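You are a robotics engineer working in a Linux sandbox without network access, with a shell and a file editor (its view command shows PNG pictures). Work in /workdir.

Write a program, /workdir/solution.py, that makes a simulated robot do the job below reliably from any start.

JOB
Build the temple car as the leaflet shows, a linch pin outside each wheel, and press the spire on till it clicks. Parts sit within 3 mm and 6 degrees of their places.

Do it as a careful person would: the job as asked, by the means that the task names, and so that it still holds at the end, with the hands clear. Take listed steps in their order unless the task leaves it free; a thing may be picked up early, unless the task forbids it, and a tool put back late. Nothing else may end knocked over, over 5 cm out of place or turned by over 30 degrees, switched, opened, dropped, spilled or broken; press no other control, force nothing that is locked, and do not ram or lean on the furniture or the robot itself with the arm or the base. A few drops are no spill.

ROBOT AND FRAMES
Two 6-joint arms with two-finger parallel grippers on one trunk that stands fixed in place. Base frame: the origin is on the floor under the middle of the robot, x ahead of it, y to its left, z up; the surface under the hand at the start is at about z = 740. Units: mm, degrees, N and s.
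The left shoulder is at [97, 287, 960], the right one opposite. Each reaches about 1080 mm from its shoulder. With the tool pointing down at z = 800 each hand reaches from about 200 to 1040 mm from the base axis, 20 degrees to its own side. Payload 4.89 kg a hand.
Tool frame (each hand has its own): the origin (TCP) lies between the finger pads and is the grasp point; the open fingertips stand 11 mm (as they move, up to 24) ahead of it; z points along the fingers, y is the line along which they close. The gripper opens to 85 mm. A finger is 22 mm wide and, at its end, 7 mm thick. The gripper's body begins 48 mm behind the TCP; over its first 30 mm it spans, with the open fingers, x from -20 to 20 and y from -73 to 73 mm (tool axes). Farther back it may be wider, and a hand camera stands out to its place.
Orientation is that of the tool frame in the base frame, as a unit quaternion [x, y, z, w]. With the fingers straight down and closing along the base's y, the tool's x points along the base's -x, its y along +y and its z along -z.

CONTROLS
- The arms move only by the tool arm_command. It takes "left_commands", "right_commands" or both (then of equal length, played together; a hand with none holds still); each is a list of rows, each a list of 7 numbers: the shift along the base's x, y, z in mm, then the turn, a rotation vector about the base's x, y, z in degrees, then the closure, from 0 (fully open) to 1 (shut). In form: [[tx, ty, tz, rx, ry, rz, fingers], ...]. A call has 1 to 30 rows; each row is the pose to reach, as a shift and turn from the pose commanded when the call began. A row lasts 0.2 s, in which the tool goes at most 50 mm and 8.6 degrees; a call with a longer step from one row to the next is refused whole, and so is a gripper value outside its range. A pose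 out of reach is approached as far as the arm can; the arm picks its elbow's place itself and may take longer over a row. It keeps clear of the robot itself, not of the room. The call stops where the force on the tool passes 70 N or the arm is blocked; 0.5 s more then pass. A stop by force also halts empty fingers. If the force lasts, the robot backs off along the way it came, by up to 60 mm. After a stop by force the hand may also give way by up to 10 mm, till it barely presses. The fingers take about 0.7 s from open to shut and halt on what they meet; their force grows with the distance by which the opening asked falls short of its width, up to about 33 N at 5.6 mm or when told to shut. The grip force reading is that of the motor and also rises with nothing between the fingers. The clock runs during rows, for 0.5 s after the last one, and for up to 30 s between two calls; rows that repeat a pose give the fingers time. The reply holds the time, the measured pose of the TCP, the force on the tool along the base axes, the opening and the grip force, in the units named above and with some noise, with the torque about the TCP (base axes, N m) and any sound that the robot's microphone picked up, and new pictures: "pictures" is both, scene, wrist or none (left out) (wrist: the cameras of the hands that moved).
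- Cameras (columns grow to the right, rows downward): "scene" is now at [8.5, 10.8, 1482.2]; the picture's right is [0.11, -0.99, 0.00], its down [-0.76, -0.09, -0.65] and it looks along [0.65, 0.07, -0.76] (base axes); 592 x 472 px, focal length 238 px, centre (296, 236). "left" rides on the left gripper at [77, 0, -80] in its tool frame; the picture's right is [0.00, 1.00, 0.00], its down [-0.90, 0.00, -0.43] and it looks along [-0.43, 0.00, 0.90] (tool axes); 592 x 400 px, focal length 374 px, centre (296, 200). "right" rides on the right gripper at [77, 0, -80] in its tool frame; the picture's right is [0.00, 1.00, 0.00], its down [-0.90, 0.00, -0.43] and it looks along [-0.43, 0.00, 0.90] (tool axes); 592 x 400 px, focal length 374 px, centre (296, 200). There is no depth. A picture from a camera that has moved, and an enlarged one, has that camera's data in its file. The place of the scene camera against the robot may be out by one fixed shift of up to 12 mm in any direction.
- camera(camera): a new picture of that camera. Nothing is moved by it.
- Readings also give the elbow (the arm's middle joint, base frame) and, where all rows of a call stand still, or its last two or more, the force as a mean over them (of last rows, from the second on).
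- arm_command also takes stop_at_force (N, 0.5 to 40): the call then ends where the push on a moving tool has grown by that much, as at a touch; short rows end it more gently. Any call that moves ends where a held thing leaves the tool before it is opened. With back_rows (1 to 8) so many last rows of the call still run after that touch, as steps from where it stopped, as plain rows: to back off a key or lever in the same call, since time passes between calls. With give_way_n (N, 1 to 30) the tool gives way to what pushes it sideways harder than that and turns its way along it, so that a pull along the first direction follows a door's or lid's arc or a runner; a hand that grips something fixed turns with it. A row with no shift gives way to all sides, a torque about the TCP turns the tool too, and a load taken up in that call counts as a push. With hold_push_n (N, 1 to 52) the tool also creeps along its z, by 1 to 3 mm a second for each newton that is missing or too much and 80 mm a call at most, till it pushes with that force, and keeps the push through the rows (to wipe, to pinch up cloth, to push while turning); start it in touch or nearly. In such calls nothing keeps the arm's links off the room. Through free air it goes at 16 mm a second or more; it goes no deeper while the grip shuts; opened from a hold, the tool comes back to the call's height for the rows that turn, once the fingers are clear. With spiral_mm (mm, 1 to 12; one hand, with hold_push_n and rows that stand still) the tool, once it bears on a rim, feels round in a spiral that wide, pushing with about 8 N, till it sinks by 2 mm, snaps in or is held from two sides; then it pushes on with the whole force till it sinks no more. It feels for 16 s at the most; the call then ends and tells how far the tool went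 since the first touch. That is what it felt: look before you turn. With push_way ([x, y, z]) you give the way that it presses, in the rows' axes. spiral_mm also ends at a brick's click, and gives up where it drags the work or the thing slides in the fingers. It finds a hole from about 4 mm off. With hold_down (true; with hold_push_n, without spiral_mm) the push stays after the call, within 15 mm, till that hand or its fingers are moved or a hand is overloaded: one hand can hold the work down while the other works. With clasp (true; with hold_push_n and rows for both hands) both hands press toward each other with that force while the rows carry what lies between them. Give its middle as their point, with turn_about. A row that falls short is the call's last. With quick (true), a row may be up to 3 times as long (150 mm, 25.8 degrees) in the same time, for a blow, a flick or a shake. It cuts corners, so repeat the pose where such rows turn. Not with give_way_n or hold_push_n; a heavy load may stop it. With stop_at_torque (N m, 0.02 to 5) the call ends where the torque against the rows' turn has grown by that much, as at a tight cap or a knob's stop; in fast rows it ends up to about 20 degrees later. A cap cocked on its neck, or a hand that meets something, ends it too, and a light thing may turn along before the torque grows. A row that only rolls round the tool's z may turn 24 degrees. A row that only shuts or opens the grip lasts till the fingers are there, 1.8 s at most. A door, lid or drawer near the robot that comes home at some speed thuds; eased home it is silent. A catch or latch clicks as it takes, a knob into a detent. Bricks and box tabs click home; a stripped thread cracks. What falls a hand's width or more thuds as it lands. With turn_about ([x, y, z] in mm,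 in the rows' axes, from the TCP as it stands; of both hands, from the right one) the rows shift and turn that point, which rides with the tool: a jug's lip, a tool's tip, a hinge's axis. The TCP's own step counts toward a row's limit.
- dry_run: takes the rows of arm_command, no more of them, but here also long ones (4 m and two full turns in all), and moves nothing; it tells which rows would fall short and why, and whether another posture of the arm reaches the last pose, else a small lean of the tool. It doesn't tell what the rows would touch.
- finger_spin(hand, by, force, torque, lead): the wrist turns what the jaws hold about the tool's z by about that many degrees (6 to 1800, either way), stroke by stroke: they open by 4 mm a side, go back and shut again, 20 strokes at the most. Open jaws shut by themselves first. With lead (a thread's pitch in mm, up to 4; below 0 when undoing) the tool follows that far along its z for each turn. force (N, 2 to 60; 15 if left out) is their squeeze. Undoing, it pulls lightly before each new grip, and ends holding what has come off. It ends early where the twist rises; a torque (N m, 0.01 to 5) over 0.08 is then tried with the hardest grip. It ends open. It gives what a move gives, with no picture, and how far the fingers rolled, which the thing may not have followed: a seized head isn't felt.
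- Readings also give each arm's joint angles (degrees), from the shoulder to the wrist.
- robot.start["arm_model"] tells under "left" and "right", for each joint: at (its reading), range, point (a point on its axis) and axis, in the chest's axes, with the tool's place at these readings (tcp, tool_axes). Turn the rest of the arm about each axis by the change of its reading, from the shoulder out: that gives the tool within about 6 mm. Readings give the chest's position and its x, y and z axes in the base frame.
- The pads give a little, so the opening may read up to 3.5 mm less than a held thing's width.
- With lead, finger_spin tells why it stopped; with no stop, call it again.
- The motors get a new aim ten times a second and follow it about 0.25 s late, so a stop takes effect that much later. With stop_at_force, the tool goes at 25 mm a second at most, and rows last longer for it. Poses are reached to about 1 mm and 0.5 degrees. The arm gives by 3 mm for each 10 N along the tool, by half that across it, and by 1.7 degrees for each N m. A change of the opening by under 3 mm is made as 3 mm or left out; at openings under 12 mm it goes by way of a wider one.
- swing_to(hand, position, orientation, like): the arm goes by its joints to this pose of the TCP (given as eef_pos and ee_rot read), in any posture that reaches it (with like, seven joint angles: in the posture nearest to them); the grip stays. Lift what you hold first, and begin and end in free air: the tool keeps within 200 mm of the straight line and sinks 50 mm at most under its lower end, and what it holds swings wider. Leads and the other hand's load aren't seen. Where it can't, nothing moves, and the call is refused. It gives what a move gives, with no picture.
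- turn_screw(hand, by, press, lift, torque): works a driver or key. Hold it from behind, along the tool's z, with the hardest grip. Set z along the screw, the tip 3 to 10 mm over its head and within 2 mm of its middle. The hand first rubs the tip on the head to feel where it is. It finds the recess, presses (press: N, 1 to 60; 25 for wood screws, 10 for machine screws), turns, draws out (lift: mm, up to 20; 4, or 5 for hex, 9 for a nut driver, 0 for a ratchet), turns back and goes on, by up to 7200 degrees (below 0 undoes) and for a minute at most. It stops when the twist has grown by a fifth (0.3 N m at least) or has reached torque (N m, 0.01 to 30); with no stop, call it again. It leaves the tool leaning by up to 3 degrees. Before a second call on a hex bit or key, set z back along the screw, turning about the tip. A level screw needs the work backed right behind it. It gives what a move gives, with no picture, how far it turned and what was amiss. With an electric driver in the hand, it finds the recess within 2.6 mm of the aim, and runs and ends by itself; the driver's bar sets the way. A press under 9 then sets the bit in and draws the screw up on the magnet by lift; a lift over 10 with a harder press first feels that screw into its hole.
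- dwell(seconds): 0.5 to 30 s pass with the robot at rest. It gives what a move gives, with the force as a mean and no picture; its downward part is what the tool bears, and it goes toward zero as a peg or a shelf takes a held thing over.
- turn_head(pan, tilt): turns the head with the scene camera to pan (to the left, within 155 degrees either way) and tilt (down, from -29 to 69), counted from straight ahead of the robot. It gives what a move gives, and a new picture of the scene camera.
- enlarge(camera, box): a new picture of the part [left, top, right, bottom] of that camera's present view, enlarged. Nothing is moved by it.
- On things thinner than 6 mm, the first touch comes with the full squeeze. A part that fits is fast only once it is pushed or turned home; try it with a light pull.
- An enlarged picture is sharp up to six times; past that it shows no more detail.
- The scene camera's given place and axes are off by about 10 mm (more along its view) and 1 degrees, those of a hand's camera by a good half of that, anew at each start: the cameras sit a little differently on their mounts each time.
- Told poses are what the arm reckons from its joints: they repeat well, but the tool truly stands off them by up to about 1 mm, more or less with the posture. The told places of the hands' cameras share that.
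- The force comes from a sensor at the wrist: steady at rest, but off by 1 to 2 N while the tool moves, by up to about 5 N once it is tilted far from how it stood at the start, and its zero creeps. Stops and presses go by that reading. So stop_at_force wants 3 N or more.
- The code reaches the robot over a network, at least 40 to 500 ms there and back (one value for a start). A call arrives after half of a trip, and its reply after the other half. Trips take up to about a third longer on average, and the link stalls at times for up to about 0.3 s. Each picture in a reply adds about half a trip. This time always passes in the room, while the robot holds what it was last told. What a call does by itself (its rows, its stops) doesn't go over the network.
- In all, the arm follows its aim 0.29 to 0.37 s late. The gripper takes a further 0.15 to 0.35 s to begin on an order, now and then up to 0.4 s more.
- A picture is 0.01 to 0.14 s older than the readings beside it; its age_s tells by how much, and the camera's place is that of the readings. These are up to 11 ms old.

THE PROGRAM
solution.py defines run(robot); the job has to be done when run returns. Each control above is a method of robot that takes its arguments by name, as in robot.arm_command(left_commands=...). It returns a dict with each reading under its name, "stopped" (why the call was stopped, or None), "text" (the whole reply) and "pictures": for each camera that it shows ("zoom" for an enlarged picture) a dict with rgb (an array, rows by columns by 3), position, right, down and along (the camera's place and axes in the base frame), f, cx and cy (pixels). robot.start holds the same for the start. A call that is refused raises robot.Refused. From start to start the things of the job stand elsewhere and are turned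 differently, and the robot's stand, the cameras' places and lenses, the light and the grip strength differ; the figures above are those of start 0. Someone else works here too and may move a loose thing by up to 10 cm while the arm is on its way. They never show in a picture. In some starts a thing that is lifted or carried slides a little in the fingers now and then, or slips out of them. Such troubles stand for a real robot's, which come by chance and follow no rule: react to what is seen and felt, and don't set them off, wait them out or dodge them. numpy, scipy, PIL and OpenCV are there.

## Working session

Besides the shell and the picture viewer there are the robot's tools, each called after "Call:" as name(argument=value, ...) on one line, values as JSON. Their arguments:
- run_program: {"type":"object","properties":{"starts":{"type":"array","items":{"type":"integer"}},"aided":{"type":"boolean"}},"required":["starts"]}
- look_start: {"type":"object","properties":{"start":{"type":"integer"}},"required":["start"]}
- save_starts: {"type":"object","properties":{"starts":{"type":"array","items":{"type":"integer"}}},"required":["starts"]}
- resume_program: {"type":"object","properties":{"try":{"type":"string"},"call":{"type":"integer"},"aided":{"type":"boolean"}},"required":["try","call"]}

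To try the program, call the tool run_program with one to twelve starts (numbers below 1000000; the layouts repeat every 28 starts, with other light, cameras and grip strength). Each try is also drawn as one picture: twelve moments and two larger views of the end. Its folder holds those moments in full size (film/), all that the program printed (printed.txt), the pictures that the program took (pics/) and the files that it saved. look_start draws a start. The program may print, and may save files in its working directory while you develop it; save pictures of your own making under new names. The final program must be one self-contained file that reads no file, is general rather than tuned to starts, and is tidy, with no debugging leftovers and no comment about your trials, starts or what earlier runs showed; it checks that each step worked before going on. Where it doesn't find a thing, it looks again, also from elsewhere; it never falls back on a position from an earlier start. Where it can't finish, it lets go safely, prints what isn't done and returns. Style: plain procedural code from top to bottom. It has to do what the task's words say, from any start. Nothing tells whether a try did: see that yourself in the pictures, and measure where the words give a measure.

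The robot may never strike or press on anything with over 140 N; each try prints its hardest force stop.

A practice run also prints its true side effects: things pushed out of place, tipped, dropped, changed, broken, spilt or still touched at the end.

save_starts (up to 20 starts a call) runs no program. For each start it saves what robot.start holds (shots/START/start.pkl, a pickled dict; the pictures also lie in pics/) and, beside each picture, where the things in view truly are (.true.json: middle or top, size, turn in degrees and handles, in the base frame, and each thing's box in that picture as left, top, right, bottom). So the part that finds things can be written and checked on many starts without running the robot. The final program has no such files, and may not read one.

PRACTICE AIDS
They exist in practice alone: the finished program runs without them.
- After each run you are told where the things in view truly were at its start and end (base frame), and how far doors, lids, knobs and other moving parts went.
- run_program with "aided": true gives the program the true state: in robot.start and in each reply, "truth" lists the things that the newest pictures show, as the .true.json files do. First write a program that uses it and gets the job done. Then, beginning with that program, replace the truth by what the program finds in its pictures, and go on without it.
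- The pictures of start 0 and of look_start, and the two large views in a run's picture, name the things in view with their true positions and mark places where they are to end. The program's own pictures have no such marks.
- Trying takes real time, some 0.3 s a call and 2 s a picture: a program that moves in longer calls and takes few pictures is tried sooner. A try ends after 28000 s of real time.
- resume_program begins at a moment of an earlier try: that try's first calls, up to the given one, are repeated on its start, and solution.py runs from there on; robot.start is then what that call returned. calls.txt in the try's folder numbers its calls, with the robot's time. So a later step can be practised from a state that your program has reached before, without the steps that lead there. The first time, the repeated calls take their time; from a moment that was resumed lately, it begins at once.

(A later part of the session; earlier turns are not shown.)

```bash
cd /workdir/dev; cat src/50_motion.py src/55_finding.py
```

```text
# ---------------------------------------------------------------- moving

S = Bag()


class Trouble(Exception):
    """A step did not go as planned."""


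def note(reply):
    S.readings.update(reply)
    heard = str(reply.get('heard', ''))
    S.clicked = 'pop' not in heard and (S.clicked or 'snap' in heard or 'click' in heard)
    return reply


def tool(hand):
    return pose(Rotation.from_quat(S.readings[hand + '_ee_rot']).as_matrix(), S.readings[hand + '_eef_pos'])


def width_of(hand):
    return S.readings[hand + '_grip_width']


def force_on(hand):
    return np.array(S.readings[hand + '_ft_force'], float)


def between(A, B, share):
    T = rotation(share * rotation_vector(B @ inverse(A))) @ A
    T[:3, 3] = A[:3, 3] + share * (B[:3, 3] - A[:3, 3])
    return T


def distance(A, B):
    return float(np.linalg.norm(A[:3, 3] - B[:3, 3]))


def turned(A, B):
    return float(np.degrees(np.linalg.norm(rotation_vector(B @ inverse(A)))))


def straight(A, B, step=44):
    count = int(np.ceil(max(distance(A, B) / step, turned(A, B) / min(7.5, step), 1e-6)))
    return [between(A, B, (k + 1) / count) for k in range(count)]


def by_joints(hand, A, B, step=44):
    """A straight way for the TCP, on which the wrist turns the way round that its joints allow."""
    a, b = solve_arm(hand, A), solve_arm(hand, B)
    if a is None or b is None:
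        return straight(A, B, step)

    def at(share):
        return pose(tool_axes(hand, a.joints + share * (b.joints - a.joints)),
                    A[:3, 3] + share * (B[:3, 3] - A[:3, 3]))

    rate = 8 * max(turned(at(k / 8), at((k + 1) / 8)) for k in range(8))
    count = int(np.ceil(max(distance(A, B), rate * 5.9, 1e-6) / step))
    return [at((k + 1) / count) for k in range(count)]


def play(ways, settle=2, **options):
    """Plays a list of tool poses for each given hand, in as many calls as that takes."""
    length = max(len(way) for way in ways.values()) + settle
    ways = {hand: way + way[-1:] * (length - len(way)) for hand, way in ways.items()}
    done = 0
    while done < length:
        end = done + 1
        while end < min(length, done + 30) and all(turned(S.aim[h], way[end]) < 160 for h, way in ways.items()):
            end += 1
        commands = {hand + '_commands': [
            [*map(float, T[:3, 3] - S.aim[hand][:3, 3]),
             *map(float, np.degrees(rotation_vector(T @ inverse(S.aim[hand])))), max(0.0, 1 - S.opening[hand] / FULL_OPENING)]
            for T in way[done:end]] for hand, way in ways.items()}
        reply = note(S.robot.arm_command(**commands, **options))
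        for hand, way in ways.items():
            trust = 1.0 if reply['stopped'] or distance(way[end - 1], tool(hand)) > 4 else 0.4 * (end == length)
            S.aim[hand] = between(way[end - 1], tool(hand), trust)
        for hand in HANDS:
            if S.held[hand]:
                S.held[hand].T = tool(hand) @ S.held[hand].hold
        if reply['stopped']:
            break
        done = end
    return reply


def follow(ways, settle=2):
    """Plays ways through free air, where nothing should stop the hands."""
    stopped = play(ways, settle)['stopped']
    if stopped:
        raise Trouble(stopped)


def glide(hand, T, step=20, settle=2):
    follow({hand: straight(S.aim[hand], T, step)}, settle)


def feel(hand, stops, force, step=5):
    """Goes straight from stop to stop unless it meets something. Tells whether it did."""
    way = [T for A, B in zip([S.aim[hand]] + stops, stops) for T in straight(A, B, step)]
    return bool(play({hand: way}, 1, stop_at_force=force)['stopped'])


def set_fingers(hand, opening):
    S.opening[hand] = float(np.clip(opening, 0, FULL_OPENING))
    play({hand: [S.aim[hand]]}, 1)


def surroundings(hand, without=()):
    """Points on all that this hand has to keep clear of."""
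    things = [t for t in S.things if t is not S.held[hand] and t not in without]
    return np.r_[cloud(things), hand_cloud(other(hand), tool(other(hand)), width_of(other(hand)))]


def load_blocks(hold, shape):
    """The room that a held thing takes, in tool axes, as slices across the fingers."""
    points = apply(hold, shape.skin)
    cuts = np.linspace(points[:, 1].min(), points[:, 1].max(), 8)
    slices = [points[(points[:, 1] > a - 1.3) & (points[:, 1] < b + 1.3)] for a, b in zip(cuts[:-1], cuts[1:])]
    return np.array([[*p.min(0), *p.max(0), DARK] for p in slices if len(p)])


def room(hand, T, blocks, points):
    """How far the hand, with these blocks, and its arm stay from the points and the table."""
    return min(block_gap(blocks, apply(inverse(T), points)), arm_gap(hand, T, points) + 10,
               apply(T, block_corners(blocks))[:, 2].min() - S.table.z + 4)


def blocks_of(hand):
    held = S.held[hand]
    if held:
        return np.r_[hand_blocks(width_of(hand)), load_blocks(held.hold, held.shape)]
    return hand_blocks(*sorted((width_of(hand), S.opening[hand])))


def raised(hand, T, z):
    """The pose straight above T at this height, or as high as the arm reaches."""
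    poses = (shift(0, 0, rise) @ T for rise in np.arange(z - T[2, 3], 0, -10))
    return next((P for P in poses if reaches(hand, P, -2)), T)


def route(hand, goal):
    """The lowest clear way to a pose: straight, or up, across and down. It is slow where room is short."""
    start, blocks, points = S.aim[hand], blocks_of(hand), thinned(surroundings(hand), 5)
    ends = []
    for T in (start, goal):
        gaps = [room(hand, shift(0, 0, up) @ T, blocks, points) for up in (0, 10, 20, 40)]
        gap = min(gaps) if min(gaps) > 1.2 else gaps[0]
        ends.append((T, min(0.6 * gap, gap - 1)))

    def leg(A, B):
        way, owed, before = [], 0, A
        for T in by_joints(hand, A, B, 10.9):
            gap = room(hand, T, blocks, points) if reaches(hand, T, -4) else -100
            if gap < min(24, *(least + np.hypot(*(T - end)[:2, 3]) / 3 for end, least in ends)):
                return None
            care = 1 if gap > 25 else 2 if gap > 10 else 4
            owed += care
            if owed > 4:
                way.append(before)
                owed = care
            before = T
        return way + [B]

    way = leg(start, goal)
    if way:
        return way
    heights = np.arange(min(start[2, 3], goal[2, 3]) + 25, S.table.z + 480, 25)
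    for (back, ahead), z, pull in product(((0, 0), (70, 0), (0, 70), (140, 70)), heights, (0, 60, 140)):
        first, last = start @ shift(0, 0, -back), goal @ shift(0, 0, -ahead)
        A, B = (raised(hand, T, z) for T in (first, last))
        C, D = (raised(hand, shift(pull * unit((shoulder(hand) - T[:3, 3]) * (1, 1, 0))) @ T, z) for T in (A, B))
        stops, way = [start, first, A, C, D, B, last, goal], []
        for P, Q in zip(stops[:-1], stops[1:]):
            steps = leg(P, Q) if distance(P, Q) + turned(P, Q) > 0.5 else []
            if steps is None:
                break
            way += steps + steps[-1:]
        else:
            return way[:-1]
    raise Trouble('no clear way for the %s hand' % hand)


def rest_pose(hand):
    return shift(430, side(hand) * 560, S.table.z + 270) @ downward(180)


def travel(hand, goal, opening=None, alone=True):
    """Takes a hand through free air to a pose; the other one first gets out of the way."""
    if alone and distance(S.aim[other(hand)], rest_pose(other(hand))) > 10:
        travel(other(hand), rest_pose(other(hand)), alone=False)
    if opening is not None:
        S.opening[hand] = float(min(opening, FULL_OPENING))
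    follow({hand: route(hand, goal)})
# ---------------------------------------------------------------- finding things

def new_thing(name, T):
    return Bag(name=name, shape=SHAPES[name], T=T, state='fixed' if name in RACKS + ('leaflet',) else 'loose',
               share=0.0, tries=0, stuck=False)


def middle(thing):
    return apply(thing.T, thing.shape.centre)


def resting(name, tilt, yaw, place, floor):
    """The pose of a thing that rests at the height `floor` with its middle over a place."""
    T = turn('z', yaw) @ turn('y', tilt) @ shift(-SHAPES[name].centre)
    lift = 2 if name == 'pillar' and tilt == 0 else 0
    return shift(place[0], place[1], floor + lift - apply(T, SHAPES[name].skin)[:, 2].min()) @ T


def on_deck(thing):
    return apply(thing.T, thing.shape.skin)[:, 2].min() > S.table.z + DECK - 10


def on_table(points, margin=0):
    return (np.abs(apply(inverse(S.table.T), points)[..., :2]) < S.table.half - margin).all(-1)


def outline_table(view):
    """Sets the outline of the table's grey top from a scene picture."""
    grid = np.stack(np.meshgrid(np.arange(250, 1600, 4.0), np.arange(-1100, 1100, 4.0), [S.table.z]), -1)[:, :, 0]
    rgb = cv2.GaussianBlur(sample(view.rgb, project(view, grid)).astype(np.float32), (0, 0), 1) + 1
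    value = rgb.mean(2)
    tint = rgb / value[..., None]
    ahead = (np.abs(grid[..., 0] - 750) < 250) & (np.abs(grid[..., 1]) < 550) & (np.ptp(tint, axis=2) < 0.45)
    if ahead.sum() < 4000:
        raise Trouble('the table is not in view')
    value /= np.median(value[ahead])
    grey = (np.abs(tint - np.median(tint[ahead], axis=0)).max(2) < 0.09) & (value > 0.4) & (value < 1.33)
    labels = ndimage.label(ndimage.binary_opening(grey, np.ones((5, 5))))[0]
    top = grid[(np.bincount(labels[ahead], minlength=labels.max() + 1) > 400)[labels] & (labels > 0)]
    if not len(top):
        raise Trouble('the table is not in view')
    ticks = np.arange(-1500, 1800, 8.0)

    def profiles(yaw):
        return [ndimage.gaussian_filter1d(np.histogram(along, ticks)[0] * 1.0, 1)
                for along in apply(turn('z', -yaw), top).T[:2]]

    yaw = max(np.arange(-20.25, 21, 0.5), key=lambda a: sum((np.diff(p) ** 2).sum() for p in profiles(a)))
    ends = np.array([ticks[np.flatnonzero(p > 0.45 * np.percentile(p[p > 1], 75))[[0, -1]] + (0, 1)]
                     for p in profiles(yaw)])
    S.table.T, S.table.half = turn('z', yaw) @ shift(*ends.mean(1), S.table.z), np.ptp(ends, axis=1) / 2


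def find_leaflet(views, centre, span):
    """The leaning board whose border is brightest against what lies around it, within a span of a place."""
    edge = [(0, y, 0, 0, 0, 1) for y in np.linspace(-200, 200, 20)]
    edge += [(0, s * 215, z, 0, -s, 0) for s in (1, -1) for z in np.linspace(10, 280, 10)]
    points, inward = np.array(edge, float)[:, :3], np.array(edge, float)[:, 3:]
    whites = [cv2.morphologyEx((view.rgb * view.balance).min(2).astype(np.float32), cv2.MORPH_CLOSE, np.ones((5, 5)))
              for view in views]
    best, yaws = np.array(centre, float), np.arange(-21, 22, 3)
    for step in (8, 3):
        ticks = np.arange(-span, span + 1, step)
        places = best + np.stack(np.meshgrid(ticks, ticks, [0]), -1).reshape(-1, 3)
        scores = np.zeros((len(yaws), len(places)))
        for score, yaw in zip(scores, yaws):
            T = turn('z', yaw) @ turn('y', LEAFLET_LEAN)
            for view, white in zip(views, whites):
                on, off = (project(view, places[:, None] + apply(T, points + s * (step + 2) * inward)) for s in (1, -1))
                contrast = np.log((sample(white, on) + 30) / (sample(white, off) + 30)).clip(-0.25, 0.25)
                score += (contrast * inside(view, on) * inside(view, off)).sum(1)
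        i, k = np.unravel_index(scores.argmax(), scores.shape)
        best, yaw, yaws, span = places[k], yaws[i], yaws[i] + np.arange(-3, 3.1, 0.75), 12
    TRACE('leaflet', best.round(), yaw, scores.max().round(1))
    return new_thing('leaflet', shift(best) @ turn('z', yaw) @ turn('y', LEAFLET_LEAN))


def cover(view, mask, thing, margin):
    """Marks the pixels that a thing takes up."""
    points = apply(thing.T, thing.shape.skin)
    ahead = (points - view.T[:3, 3]) @ view.T[:3, 2]
    pixels = project(view, points[ahead > 20])
    shown = inside(view, pixels, 0.01)
    if shown.any():
        marks = np.ones(mask.shape, np.uint8)
        marks[tuple(pixels[shown].astype(int).T[::-1])] = 0
        scale = view.f / np.percentile(ahead[ahead > 20][shown], 20)
        mask |= cv2.distanceTransform(marks, cv2.DIST_L2, 3) <= (2 + margin) * scale + 1


def all_pixels(view):
    height, width = view.rgb.shape[:2]
    return np.stack(np.meshgrid(np.arange(width) + 0.5, np.arange(height) + 0.5), -1).reshape(-1, 2)


def over_deck(view):
    """The pixels in which new things may show on the car's deck."""
    known = np.zeros(view.rgb.shape[:2], bool)
    for thing in view.fingers + [t for t in S.things if middle(t)[2] > S.table.z + DECK]:
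        cover(view, known, thing, 0.5)
    places = [apply(inverse(S.body.T), on_level(view, all_pixels(view), S.table.z + DECK + z)) for z in (0, 15)]
    return (np.abs(np.array(places)[..., :2]) < (SIDE, 81)).all(2).any(0).reshape(known.shape) & ~known


def unexplained(view):
    """The pixels in which new things may show: over the table, and clear of all that is known."""
    maps = colours_of(view)
    height, width = maps.shape[1:]
    places = on_level(view, all_pixels(view), S.table.z)
    known = np.zeros((height, width), bool)
    for thing in S.things + view.fingers:
        cover(view, known, thing, 0.5)
    for leaflet in named('leaflet', 'fixed'):
        behind = apply(inverse(leaflet.T), places).reshape(height, width, 3)
        known |= (behind[..., 0] > 0) & (np.abs(behind[..., 1]) < 228)
    top = on_table(places, 45).reshape(height, width).astype(np.uint8)
    near = on_table(places, -45).reshape(height, width)
    labels = ndimage.label(ndimage.binary_opening(near & ~known & (maps[PLAIN] > 0.7), np.ones((5, 5))))[0]
    bare = (np.bincount(labels.ravel()) > 0.04 * labels.size)[labels] & (labels > 0)
    if bare.any():
        cv2.fillConvexPoly(top, cv2.convexHull(cv2.findNonZero(bare.astype(np.uint8))), 1)
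    return ((top > 0) | near & (maps[GREEN] > 0.5) & (maps[DARK] < 0.9)) & ~known


def gains(view):
    """For each colour class: how much each pixel speaks for (1) or against (-1) a thing of that colour."""
    if not hasattr(view, 'gains'):
        maps = colours_of(view)
        fits = maps.copy()
        for due, seen, share in ((GOLD, WOOD, 0.65), (WOOD, GOLD, 0.4), (CREAM, WOOD, 0.6), (WOOD, CREAM, 0.4)):
            fits[due] = np.maximum(fits[due], share * maps[seen])
        unclear = np.maximum(maps[DARK], view.glare)
        view.gains = (1.5 * fits - 0.5 - 0.5 * maps[PLAIN] * (1 - fits)) * (1 - unclear * (1 - fits))
        view.gains[[DARK, PLAIN, HOLE]] = 0
    return view.gains


def stencil(view, shape, T, others=()):
    """Pixels on a thing, the colours due there, and the area in square mm that each stands for."""
    eye = view.T[:3, 3]
    skin = project(view, apply(T, shape.skin[::7]))
    low, high = skin.min(0), skin.max(0)
    ticks = (np.arange(20) + 0.5) / 20
    pixels = low + np.stack(np.meshgrid(ticks, ticks), -1).reshape(-1, 2) * (high - low)
    rays = rays_of(view, pixels)
    depth, colour = cast(shape, T, eye, rays)
    hit = np.isfinite(depth) & (colour < DARK) & (depth < cast_all(others, eye, rays)[0] + 0.5)
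    return pixels[hit], colour[hit], np.prod(high - low) / 400 * (np.linalg.norm(apply(T, shape.centre) - eye) / view.f) ** 2


def evidence(view, thing, others=(), mask=None):
    """The area that speaks for a thing at its pose, less that against it, and the area that shows at all."""
    if (middle(thing) - view.T[:3, 3]) @ view.T[:3, 2] < 40:
        return np.zeros(2)
    pixels, colour, area = stencil(view, thing.shape, thing.T, list(others) + view.fingers)
    shown = inside(view, pixels, 1)
    u, v = pixels[shown].astype(int).T
    weight = np.ones(len(u)) if mask is None else mask[v, u]
    return area * np.array([gains(view)[colour[shown], v, u] @ weight, weight.sum()])


def guesses(view, patch, names, floor):
    """For each way that a thing can rest, the pose that best explains a patch of the picture."""
    v, u = np.nonzero(patch)
    centre = np.array([u.mean(), v.mean()]) + 0.5
    place = on_level(view, centre, floor + 20)[0]
    scale = view.f / np.linalg.norm(place - view.T[:3, 3])
    present = colours_of(view)[:, v, u].sum(1) / scale ** 2
    table = np.pad(gains(view) * view.mask, ((0, 0), (1, 1), (1, 1)))
    closeness = cv2.distanceTransform((~patch).astype(np.uint8), cv2.DIST_L2, 3)
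    found = []
    for name in names:
        shape = SHAPES[name]
        step = max(1, round(scale * max(1.5, shape.radius / 14)))
        spots = np.argwhere(closeness[::step, ::step] < 0.45 * shape.radius * scale)[:, ::-1] * step
        for tilt, span in RESTS[name] + UPSETS.get(name, []):
            best = None
            for yaw in np.arange(0, span or 1, 12):
                T = resting(name, tilt, yaw, place, floor)
                height = apply(T, shape.centre)[2]
                T = resting(name, tilt, yaw, on_level(view, centre, height)[0], floor)
                pixels, colour, area = stencil(view, shape, T)
                if np.minimum(np.bincount(colour, minlength=8) * area, present).sum() < 0.2 * len(colour) * area:
                    break
                q = (spots[:, None] + np.floor(pixels - centre + 1.5).astype(int)).clip(0, np.array(table.shape[:0:-1]) - 1)
                score = table[colour, q[..., 1], q[..., 0]].sum(1) * area
                if best is None or score.max() > best[0]:
                    there = on_level(view, spots[score.argmax()] + 0.5, height)[0]
                    best = score.max(), name, resting(name, tilt, yaw, there, floor)
            if best and best[0] > 15:
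                found.append(best)
    return sorted(found, key=lambda guess: -guess[0])


def shape_area(thing):
    return np.prod(np.sort(np.ptp(thing.shape.skin, axis=0))[1:])


def neighbours(thing, within=60):
    return [t for t in S.things if t is not thing
            and np.linalg.norm(middle(t) - middle(thing)) < t.shape.radius + thing.shape.radius + within]


def level_prior(thing, slack=10):
    """A thing on the table may slide and turn, but hardly rise or tilt."""
    round_upright = thing.name not in RACKS + ('body', 'canopy') and abs(thing.T[2, 2]) > 0.9
    return stiffness([slack, slack, 0.01], [0.003, 0.003, 0.1 if round_upright else 15])


def convincing(agreement, share):
    return min(agreement, share) > 0.25 and agreement + share > 0.85


def discover(views, names, near=None, within=150, deck=False):
    """Adds the things on the table, or on the car's deck, that explain patches for which nothing known accounts."""
    floor = S.table.z + DECK * deck
    for view in views:
        view.mask = over_deck(view) if deck else unexplained(view)
        view.seeds = view.mask & (colours_of(view)[GREEN if deck else RED:CREAM].max(0) > 0.5)
    for _ in range(40 * len(views)):
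        patches = []
        for view in views:
            count, labels, stats, centres = cv2.connectedComponentsWithStats(view.seeds.astype(np.uint8))
            places = on_level(view, centres, floor + 10)
            areas = stats[:, 4] * (np.linalg.norm(places - view.T[:3, 3], axis=1) / view.f) ** 2
            patches += [(areas[k], view, labels, k) for k in range(1, count) if areas[k] > 60
                        and (near is None or np.linalg.norm((places[k] - near)[:2]) < within)]
        if not patches:
            return
        _, view, labels, k = max(patches, key=lambda patch: patch[0])
        rivals = guesses(view, labels == k, names, floor)[:4]
        winner, most = None, 0
        for score, name, T in rivals:
            if score < 0.5 * rivals[0][0]:
                break
            thing = new_thing(name, T)
            seeing = [v for v in views if evidence(v, thing, mask=v.mask)[1] > 30]
            found = fit(thing, seeing, level_prior(thing), neighbours(thing), (5, 2.5, 1.2))
            thing.T, thing.share = found.T, found.share
            for_it, shown = sum((evidence(v, thing, mask=v.mask) for v in seeing), np.zeros(2))
            TRACE(name, round(T[2, 2], 1), middle(thing).round(), 'score', round(score), 'for', round(for_it), 'of', round(shown), 'share', round(found.share, 2), found.count)
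            if convincing(for_it / max(shown, 0.3 * shape_area(thing)), found.share) and for_it * (0.5 + found.share) > most:
                winner, most = thing, for_it * (0.5 + found.share)
        TRACE('->', winner and winner.name)
        if winner is None:
            view.seeds &= labels != k
            continue
        S.things.append(winner)
        for v in views:
            known = ~v.mask
            cover(v, known, winner, 0.5)
            v.mask = ~known
            v.seeds &= v.mask


def confirm(view, thing):
    """Refits a thing that should show in the view. Tells whether it is there; None if too little of it shows."""
    others = neighbours(thing, 120)
    if evidence(view, thing, others)[1] < 0.3 * shape_area(thing):
        return None
    found = fit(thing, [view], level_prior(thing, 6), others, (5, 2.5, 1.2, 0.8))
    if found.share < 0.6 and thing.state == 'loose':
        leaning = fit(found, [view], stiffness([4, 4, 3], [8, 8, 8]), others, (4, 2.5, 1.2, 0.8))
        if leaning.share > max(0.7, found.share + 0.2) and apply(leaning.T, thing.shape.skin)[:, 2].min() > S.table.z - 1.5:
            found = leaning
    for_it, shown = evidence(view, found, others)
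    TRACE('confirm', thing.name, middle(found).round(1), 'moved', (middle(found) - middle(thing)).round(1), 'agree', for_it / max(shown, 1), 'share', found.share, found.count)
    if not convincing(for_it / max(shown, 1), found.share):
        return False
    thing.T, thing.share = found.T, found.share
    return True


def lose(thing):
    """Strikes a thing off the list, and notes that it has to be looked for."""
    S.things.remove(thing)
    S.lost.append(thing)


def count_over(name):
    """How many more things of a name are listed than the leaflet asks for."""
    return sum(t.name == name for t in S.things) - sum(slot.name == name for slot in S.slots)


def short_of(name):
    return count_over(name) < 0


def review(view, near, within=110):
    """Brings the list of things on the table up to date around a place."""
    for thing in [t for t in S.things if t.state in ('loose', 'fixed') and t.name != 'leaflet']:
        if np.linalg.norm((middle(thing) - near)[:2]) < within and confirm(view, thing) is False:
            for_it, shown = evidence(view, thing, neighbours(thing, 120))
            if thing.state == 'loose' or for_it < 0:
                lose(thing)
    discover([view], [name for name in RESTS if name != 'body'], near, within + 30)
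```

```bash
cd /workdir/dev; cat src/60_looking.py src/75_site.py
```

```text
# ---------------------------------------------------------------- looking with the hands' cameras

def hand_view(hand, picture):
    """A hand camera's picture, placed where the arm's readings put the camera."""
    view = make_view(picture, np.eye(4), S.balance[hand])
    view.tool = pose(view.told[:3, :3] @ CAMERA[:3, :3].T, tool(hand)[:3, 3])
    view.told = view.tool @ CAMERA
    view.T = view.told @ S.fix[hand]
    view.fingers = [Bag(shape=finger_shape(round(width_of(hand), 1)), T=view.tool)]
    KEEP(hand, view)
    return view


def finger_shape(width, made={}):
    if width not in made:
        made[width] = solid([], finger_blocks(width))
    return made[width]


def look(hand, points=None):
    """A new picture; with points, an enlarged one of the part that holds them."""
    if points is None:
        return hand_view(hand, note(S.robot.camera(camera=hand))['pictures'][hand])
    lens = S.lens[hand]
    lens.T = tool(hand) @ CAMERA @ S.fix[hand]
    pixels, size = project(lens, points), np.array(lens.rgb.shape[1::-1])
    half = size * np.clip(((np.ptp(pixels, axis=0) + 24) / size).max(), 1 / 5.8, 1) / 2
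    centre = np.clip((pixels.min(0) + pixels.max(0)) / 2, half, size - half)
    box = [int(round(x)) for x in (*(centre - half), *(centre + half))]
    return hand_view(hand, note(S.robot.enlarge(camera=hand, box=box))['pictures']['zoom'])


def outward(hand, place, degrees):
    """The turn that makes downward fingers point away from the shoulder, for more reach."""
    return turn(np.cross(place - shoulder(hand), Z), degrees)


def vantage(hand, target, yaw, far, lean=10, aside=0):
    """A clear pose in reach from which the camera, on the side of `yaw`, sees the target; or None."""
    blocks, points = blocks_of(hand), thinned(cloud([t for t in S.things if t is not S.held[hand]], target, 600))
    for slant in (0, 15, 30):
        R = outward(hand, target, slant) @ downward(yaw, lean)
        T = shift(target - apply(R @ CAMERA, (aside, -0.06 * far - abs(aside) / 3, far))) @ R
        if reaches(hand, T, 3) and room(hand, T, blocks, points) > 30:
            return T
    return None


def view_of(hand, target, far=260):
    """Takes the camera to where it sees a place, by the shortest turn of the wrist."""
    now = heading(S.aim[hand][:3, 0])
    for extra in (0, 80, 160):
        for yaw in now + np.array([0, 45, -45, 90, -90, 135, -135, 180]):
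            T = vantage(hand, target, yaw, far + extra)
            if T is not None:
                travel(hand, T, None if S.held[hand] else FULL_OPENING)
                return look(hand)
    raise Trouble('the %s hand cannot get a view' % hand)


def nearer_hand(place):
    return 'left' if place[1] > 0 else 'right'


def named(name, state='loose'):
    return [t for t in S.things if t.name == name and t.state == state]


def rest_both():
    for hand in sorted(HANDS, key=lambda h: -S.aim[h][2, 3]):
        if distance(S.aim[hand], rest_pose(hand)) > 10:
            travel(hand, rest_pose(hand), alone=False)


def find_body():
    """Finds table, leaflet and car body in the scene camera's picture, turning the head if need be."""
    for head in (None, (0, 48), (15, 42), (-15, 42)):
        reply = S.robot.camera(camera='scene') if head is None else S.robot.turn_head(pan=head[0], tilt=head[1])
        picture = note(reply)['pictures']['scene']
        view = make_view(picture, np.eye(4), grey_balance(np.asarray(picture['rgb'])))
        KEEP('scene', view)
        try:
            outline_table(view)
        except Trouble:
            continue
        S.things = [find_leaflet([view], S.table.T[:3, 3], 300)]
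        discover([view], ['body'])
        del S.things[2:]
        if named('body'):
            return
    survey()
    S.surveys = 0
    if not named('body'):
        raise Trouble('the car body is not found')


def car_parts():
    return [t for t in S.things if t.state in ('base', 'mounted')]


def seek_car(view, span=150):
    """The pose near the recorded one at which the car's colours from above agree best with a view, and how well."""
    ticks = np.arange(-87.5, 88, 7)
    eye = middle(S.body) + 1e4 * Z
    rays = apply(S.body.T, [(x, y, DECK) for x in ticks for y in ticks]) - eye
    rays /= np.linalg.norm(rays, axis=1, keepdims=True)
    depth, colour = cast_all(car_parts(), eye, rays)
    points, colour = eye + depth[colour < DARK, None] * rays[colour < DARK], colour[colour < DARK]
    table = np.pad(gains(view), ((0, 0), (1, 1), (1, 1)))
    move, yaws = np.eye(4), np.arange(-180, 180, 9)
    for step in (10, 2.5):
        ticks = np.arange(-span, span + 1, step)
        shifts = np.stack(np.meshgrid(ticks, ticks, [0]), -1).reshape(-1, 3) + move[:3, 3]
        scores = np.zeros((len(yaws), len(shifts)))
        for score, yaw in zip(scores, yaws):
            moved = apply(about(middle(S.body), turn('z', yaw)), points) + shifts[:, None]
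            q = (project(view, moved) + 1).astype(int).clip(0, np.array(table.shape[:0:-1]) - 1)
            score += table[colour, q[..., 1], q[..., 0]].mean(1) - abs(yaw) / 4000
        i, k = np.unravel_index(scores.argmax(), scores.shape)
        move, yaw, yaws, span = shift(shifts[k]), yaws[i], yaws[i] + np.arange(-8, 9, 2), 12.5
    return move @ about(middle(S.body), turn('z', yaw)) @ S.body.T, scores.max()


def refit_car(view, least=0.55):
    """Takes the poses of body and canopy from a view. Tells whether either was found in it."""
    slack = 8
    for thing in [S.body] + named('canopy', 'mounted'):
        prior = stiffness([slack, slack, 0.15], [0.03, 0.03, 0.5 + slack / 2])
        found = fit(thing, [view], prior, [t for t in S.things if t is not thing], (6, 3, 1.5, 0.8)[slack < 8:])
        TRACE('car', thing.name, found.share, found.count, 'moved', found.T[:3, 3] - thing.T[:3, 3], turned(found.T, thing.T))
        if found.share > least and found.count > 50:
            if slack == 8:
                place_body(levelled(found.T @ inverse(thing.T) @ S.body.T))
            if thing is not S.body:
                thing.T = found.T
            slack = 1
    return slack == 1


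def sight_body(hand):
    """Looks at the car from above, wherever it now stands nearby, and takes its pose from that picture."""
    before = S.body.T
    for far in (260, 380, 480):
        view = view_of(hand, middle(S.body), far + max(middle(t)[2] for t in car_parts()) - S.table.z)
        if not S.calibrated[hand]:
            view.balance = S.balance[hand] = grey_balance(view.rgb)
        T, agreement = seek_car(view)
        TRACE('seek', T[:3, 3] - before[:3, 3], turned(T, before), agreement)
        place_body(T)
        if agreement > 0.35 and refit_car(view, 0.25):
            S.ready = S.ready and distance(S.body.T, before) < 15 and turned(S.body.T, before) < 8
            return
        place_body(before)
    raise Trouble('the car body is not where it was seen')


def keep_track(hand, view):
    """Refits the car to a view, or else finds it anew. Tells whether it was in the view as expected."""
    if refit_car(view):
        return True
    sight_body(other(hand) if S.held[hand] else hand)
    return False


def levelled(T):
    return shift(*T[:2, 3], S.table.z) @ turn('z', heading(T[:3, 0]))


def place_body(T):
    """Records the body's pose, and with it that of every part on it."""
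    S.body.T = T
    for thing in S.things:
        if thing.state == 'mounted':
            thing.T = T @ thing.seat


def touch_deck(hand):
    """The body's pose with the height at which the shut fingers feel its deck; None if they cannot."""
    for y, yaw in [(y, heading(S.aim[hand][:3, 0]) + a) for a in (0, 90, -90, 180) for y in (58, -58)]:
        T = shift(apply(S.body.T, (0, y, DECK + fingertip(0)))) @ downward(yaw)
        if reaches(hand, shift(0, 0, 45) @ T) and room(hand, T, hand_blocks(0), surroundings(hand, [S.body])) > 15:
            travel(hand, shift(0, 0, 45) @ T, 0)
            touched = feel(hand, [shift(0, 0, 6) @ T], 4) or feel(hand, [shift(0, 0, -8) @ T], 3, 1.5)
            rise = tool(hand)[2, 3] - T[2, 3]
            TRACE('deck', hand, touched, rise, force_on(hand))
            glide(hand, shift(0, 0, 45) @ T, 30, 0)
            return shift(0, 0, rise) @ S.body.T if touched and abs(rise) < 8 else None
    return None


def calibrate(hand):
    """Works out how the camera sits on the hand, from views all round the body and a touch on its deck."""
    for _ in range(3):
        sight_body(hand)
        first = heading(S.aim[hand][:3, 0])
        poses = [vantage(hand, middle(S.body), first + 60 * k, 270, (15, 0, 10)[k % 3], (80, -80)[k % 2])
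                 for k in range(6)]
        poses = sorted((T for T in poses if T is not None), key=lambda T: solve_arm(hand, T).joints[5])
        views, fits = [], []
        for T in poses[::1 if solve_arm(hand, S.aim[hand]).joints[5] < 0 else -1]:
            travel(hand, T)
            view = look(hand)
            found = fit(S.body, [view], level_prior(S.body, 20), reaches=(14, 7))
            found = fit(found, [view], stiffness([10, 10, 10], [2, 2, 5]), reaches=(5, 2.5, 1.2, 0.8))
            TRACE('cal', hand, (found.T[:3, 3] - S.body.T[:3, 3]).round(1), round(found.share, 2))
            if found.share > 0.5:
                views.append(view)
                fits.append(found)
        if len(views) < 3:
            continue
        S.fix[hand], T = solve_mount(views, fits, S.body.T, 3)
        place_body(T)
        touched = touch_deck(hand)
        if touched is not None:
            S.fix[hand], T = solve_mount(views, fits, touched, 0.1)
            place_body(T)
            S.heights.append(T[2, 3])
            S.table.z = float(np.mean(S.heights))
        misses = [np.linalg.norm(apply(v.told @ S.fix[hand] @ inverse(v.T) @ f.T, f.shape.centre) - middle(S.body))
                  for v, f in zip(views, fits)]
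        TRACE('fix', hand, S.fix[hand][:3, 3].round(2), np.degrees(rotation_vector(S.fix[hand])).round(2), T[:3, 3].round(2), np.round(misses, 2))
        if max(misses) < 2.5:
            S.calibrated[hand] = True
            return
    raise Trouble('the %s camera could not be calibrated' % hand)


def survey():
    """Looks over the whole table with both hands, and lists afresh what lies on it."""
    rest_both()
    near = apply(S.table.T, (-S.table.half[0], 0, 0))
    yaw, lean, ahead, aside = ((180, 12, 40, 0), (180, -5, -60, 70), (150, 20, 130, -70))[S.surveys % 3]
    height = max(390, max(apply(t.T, t.shape.skin)[:, 2].max() for t in S.things) - S.table.z + 140)
    views = []
    for row, column in ((0, 1), (0, -1), (1, -1), (1, 1)):
        goals = {}
        for hand in HANDS:
            eye = np.array([near[0] + ahead + 190 * row, near[1] + aside + side(hand) * 310 + column * 155, S.table.z + height])
            for back in range(0, 400, 20):
                R = downward(180 + side(hand) * (180 - yaw), lean - 6 * row - back / 8)
                goals[hand] = shift(eye - (back, 0, 0) - apply(R, CAMERA[:3, 3])) @ R
                if reaches(hand, goals[hand], 3):
                    break
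            S.opening[hand] = S.opening[hand] if S.held[hand] else FULL_OPENING
        reply = play({hand: by_joints(hand, S.aim[hand], goals[hand]) for hand in HANDS}, pictures='wrist')
        if reply['stopped']:
            raise Trouble(reply['stopped'])
        views += [hand_view(hand, reply['pictures'][hand]) for hand in HANDS]
    leaflet = find_leaflet(views, named('leaflet', 'fixed')[0].T[:3, 3] * (1, 1, 0) + S.table.z * Z, 40)
    S.things = [leaflet] + [t for t in S.things if t.state not in ('loose', 'fixed')]
    discover(views, [name for name in RESTS if name != 'body' or not S.body])
    S.surveys += 1
    TRACE('survey', *['\n  %s %s tilt %.0f %.2f' % (t.name, middle(t).round(), angle(t.T[:3, 2], Z), t.share) for t in S.things])


def begin(robot):
    S.robot, S.readings = robot, dict(robot.start)
    S.table, S.things, S.body, S.heights, S.site = Bag(z=740.0), [], None, [], None
    S.slots, S.inspected, S.ready, S.clicked = leaflet_steps(), set(), False, False
    S.lost, S.used_places, S.surveys = [], [], 0
    S.aim = {hand: tool(hand) for hand in HANDS}
    S.opening = {hand: width_of(hand) for hand in HANDS}
    S.held = {hand: None for hand in HANDS}
    S.fix = {hand: np.eye(4) for hand in HANDS}
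    S.calibrated = {hand: False for hand in HANDS}
    S.balance = {hand: np.ones(3, np.float32) for hand in HANDS}
    S.lens = {hand: make_view(robot.start['pictures'][hand], np.eye(4), None) for hand in HANDS}
# ---------------------------------------------------------------- room for the work around the body

# Half length, half width and lower height of the room, in the body's axes, that the hands need.
WORK_ROOM = [(121, 70, 0), (121, 99, 18), (130, 128, 72), (215, 72, 112)]
HEIGHTS = (0, 14, 18, 22, 39, 72, 112)


def room_points(half_x, half_y):
    return np.stack(np.meshgrid(np.linspace(-half_x, half_x, int(half_x / 3.5)),
                                np.linspace(-half_y, half_y, int(half_y / 3.5)), [0]), -1).reshape(-1, 3)


def site_points():
    """Where nothing may be put down: around the body, and on its way to the site."""
    site = S.body.T if S.site is None else S.site
    return thinned(np.concatenate([apply(between(S.body.T, site, share), room_points(125, 115))
                                   for share in np.linspace(0, 1, 8)]), 10)


def occupancy(things, height, cell=3.0):
    """A map of the table with one bit for each thing, set where it stands higher than this."""
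    bits = np.zeros((int(2400 / cell), int(1800 / cell)), np.int64)
    for k, thing in enumerate(things):
        p = apply(thing.T, thing.shape.skin)
        cells = ((p[p[:, 2] > S.table.z + height, :2] + (0, 1200)) / cell).astype(int)
        for step in np.argwhere(np.ones((3, 3))) - 1:
            bits[cells[:, 1] + step[1], cells[:, 0] + step[0]] |= 1 << k
    return lambda points: int(np.bitwise_or.reduce(bits[((points[:, 1] + 1200) / cell).astype(int), (points[:, 0] / cell).astype(int)]))


def out_of_reach(T):
    """For the body at this pose: the number of places that one hand cannot serve, and that none can."""
    poses = [[T @ slot.seat @ shift(0, 0, out) @ inverse(nominal_hold(slot.name)) for out in (-10, slot.stroke + 30)]
             for slot in S.slots[:4]]
    poses = [[pose(downward(heading(P[:3, 0]))[:3, :3], apply(P, (0, 0, 0))) for P in pair] for pair in poses]
    poses += [[T @ shift(a * POST, 0, z) @ inverse(pose(T[:3, :3])) @ downward(180)] for a, z in ((1, 200), (-1, 200), (0, 360))]
    able = np.array([[all(reaches(hand, P, 3) for P in group) for hand in HANDS] for group in poses])
    return (~able.all(1)).sum(), (~able.any(1)).sum()


def car_grips():
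    """Where the car can be taken hold of, in the body's axes: by an axle, or by a wheel that has its pin."""
    grips = []
    for (a, b), wheel, pin, yaw in [(*corner, yaw) for corner in zip(CORNERS, S.slots, S.slots[4:]) for yaw in (0, 180)]:
        if wheel.part and pin.part:
            places = [(shift(a * 63, 0, 0) @ turn('y', a * lean), 57.5, wheel.part) for lean in (0, 20)]
        else:
            places = [(shift(a * (83 if wheel.part else 72), 0, 0), 14, S.body)]
        grips += [Bag(frame=shift(0, b * AXLE_OFFSET, AXLE_HEIGHT) @ P @ downward(yaw) @ shift(0, 0, 8 - fingertip(width)),
                      width=width, opening=opening_for(width, 13), part=part) for P, width, part in places]
    return grips


def car_grasps(site):
    """Ways to take hold of the car and slide it to the site, the best first."""
    found, pull = [], site[:3, 3] - S.body.T[:3, 3]
    way = [(B, obstacles(B[:3, 3], car_parts())) for B in straight(S.body.T, site, 25)]
    for held, hand in product(car_grips(), HANDS):
        T, blocks = S.body.T @ held.frame, hand_blocks(held.width, held.opening)
        option = assess(hand, [T, T @ shift(0, 0, -HOVER)], swept(blocks, -HOVER * Z), obstacles(T[:3, 3], [held.part]), 2)
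        steps = [assess(hand, [B @ held.frame, T], blocks, around, 4) for B, around in way] if option else [None]
        if all(steps):
            option.in_way = list(dict.fromkeys(option.in_way + [t for step in steps for t in step.in_way]))
            option.cost += 10 * len(option.in_way) - (T[:3, 3] - S.body.T[:3, 3]) @ pull / (85 * np.linalg.norm(pull) + 1)
            option.grip = held
            found += [option] * (not any(t.stuck for t in option.in_way))
    return sorted(found, key=lambda option: option.cost)


def choose_site():
    """Where the body is best built up, with the loose things that are in the way of that."""
    things = [t for t in S.things if t.state in ('loose', 'fixed')]
    fixed = sum(1 << k for k, t in enumerate(things) if t.state == 'fixed' or t.stuck)
    maps = {z: occupancy(things, z) for z in HEIGHTS}
    car = apply(inverse(S.body.T), cloud(car_parts()))
    levels = np.digitize(car[:, 2] - 3, HEIGHTS[1:])
    own = [(thinned(car[levels == k] * (1, 1, 0), 4), maps[HEIGHTS[k]]) for k in np.unique(levels)]
    work = [(room_points(x, y), maps[z]) for x, y, z in WORK_ROOM]

    def met(T, rooms):
        bits = 0
        for points, lookup in rooms:
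            bits |= lookup(apply(T, points))
        return bits

    sites = [] if S.site is None else [(-5, S.site)]
    sites += [(0, S.body.T)] + [(1.5 + np.hypot(x, y) / 150 + abs(yaw) / 30, shift(x, y, 0) @ S.body.T @ turn('z', yaw))
                                for x in range(-260, 101, 20) for y in range(-200, 201, 20) for yaw in (0, 12, -12, 24, -24)]
    best = None
    for cost, T in sorted(sites, key=lambda site: site[0]):
        if best and cost >= best.cost:
            break
        if not on_table(apply(T, [(x, y, 0) for x in (-115, 115) for y in (-85, 85)]), 25).all():
            continue
        bits = met(T, work)
        if bits & fixed or best and cost + bin(bits).count('1') >= best.cost:
            continue
        one_handed, none = out_of_reach(T)
        cost += 1.2 * one_handed + 50 * none
        if best and cost + bin(bits).count('1') >= best.cost:
            continue
        for B in straight(S.body.T, T, 8)[1:]:
            bits |= met(B, own)
        in_way = [t for k, t in enumerate(things) if bits >> k & 1]
        if bits & fixed or best and cost + len(in_way) >= best.cost:
            continue
        stay = distance(T, S.body.T) < 6 and turned(T, S.body.T) < 3
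        holds_on = [None] if stay else car_grasps(T)
        if holds_on:
            in_way = list(dict.fromkeys(in_way + ([] if stay else holds_on[0].in_way)))
            if best is None or cost + len(in_way) < best.cost:
                best = Bag(T=T, cost=cost + len(in_way), in_way=in_way, grasp=holds_on[0])
    if best is None and any(S.slots[0].part or t.stuck for t in things):
        return Bag(T=S.body.T, cost=0, in_way=[], grasp=None)
    if best is None:
        raise Trouble('there is no room on the table to build the car')
    return best


def slide_body(option, site):
    """Takes hold of the car and slides it over the table to the site."""
    hand, held = option.hand, option.grip
    sight_body(hand)
    T = S.body.T @ held.frame
    if distance(T, option.T) > 8:
        return
    travel(hand, T @ shift(0, 0, -HOVER), held.opening)
    review(look(hand), T[:3, 3])
    if not [o for o in car_grasps(site) if o.hand == hand and distance(o.T, T) < 1 and not o.in_way]:
        return
    if feel(hand, [T], 5) and distance(tool(hand), T) > 2:
        raise Trouble('the fingers met something on the way to the car')
    set_fingers(hand, 0)
    gripped = abs(width_of(hand) + 1 - held.width) < 3.5
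    stopped = gripped and feel(hand, [site @ held.frame], 15)
    place_body(levelled(tool(hand) @ inverse(held.frame)))
    set_fingers(hand, held.opening - 2)
    glide(hand, S.aim[hand] @ shift(0, 0, -HOVER), 15, 0)
    S.inspected.discard('pin')
    sight_body(hand)
    TRACE('slid', gripped, stopped, S.body.T[:3, 3] - site[:3, 3], turned(S.body.T, site))
    if stopped or not gripped:
        raise Trouble('the car did not slide to its site')


def prepare_site():
    """Clears the room around the car, sliding it where racks, leaflet, reach or a stuck part leave too little."""
    for _ in range(14):
        site = choose_site()
        TRACE('site', site.T[:3, 3] - S.body.T[:3, 3], turned(site.T, S.body.T), site.cost, [t.name for t in site.in_way])
        S.site = site.T
        if site.in_way:
            move_aside(min(site.in_way, key=lambda t: (t.tries, -middle(t)[2])))
        elif site.grasp:
            slide_body(site.grasp, site.T)
            if distance(S.body.T, site.T) < 20:
                S.site = None
        else:
            S.site = None
            for thing in S.things:
                thing.stuck = False
            return
    raise Trouble('the room around the body could not be cleared')
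```

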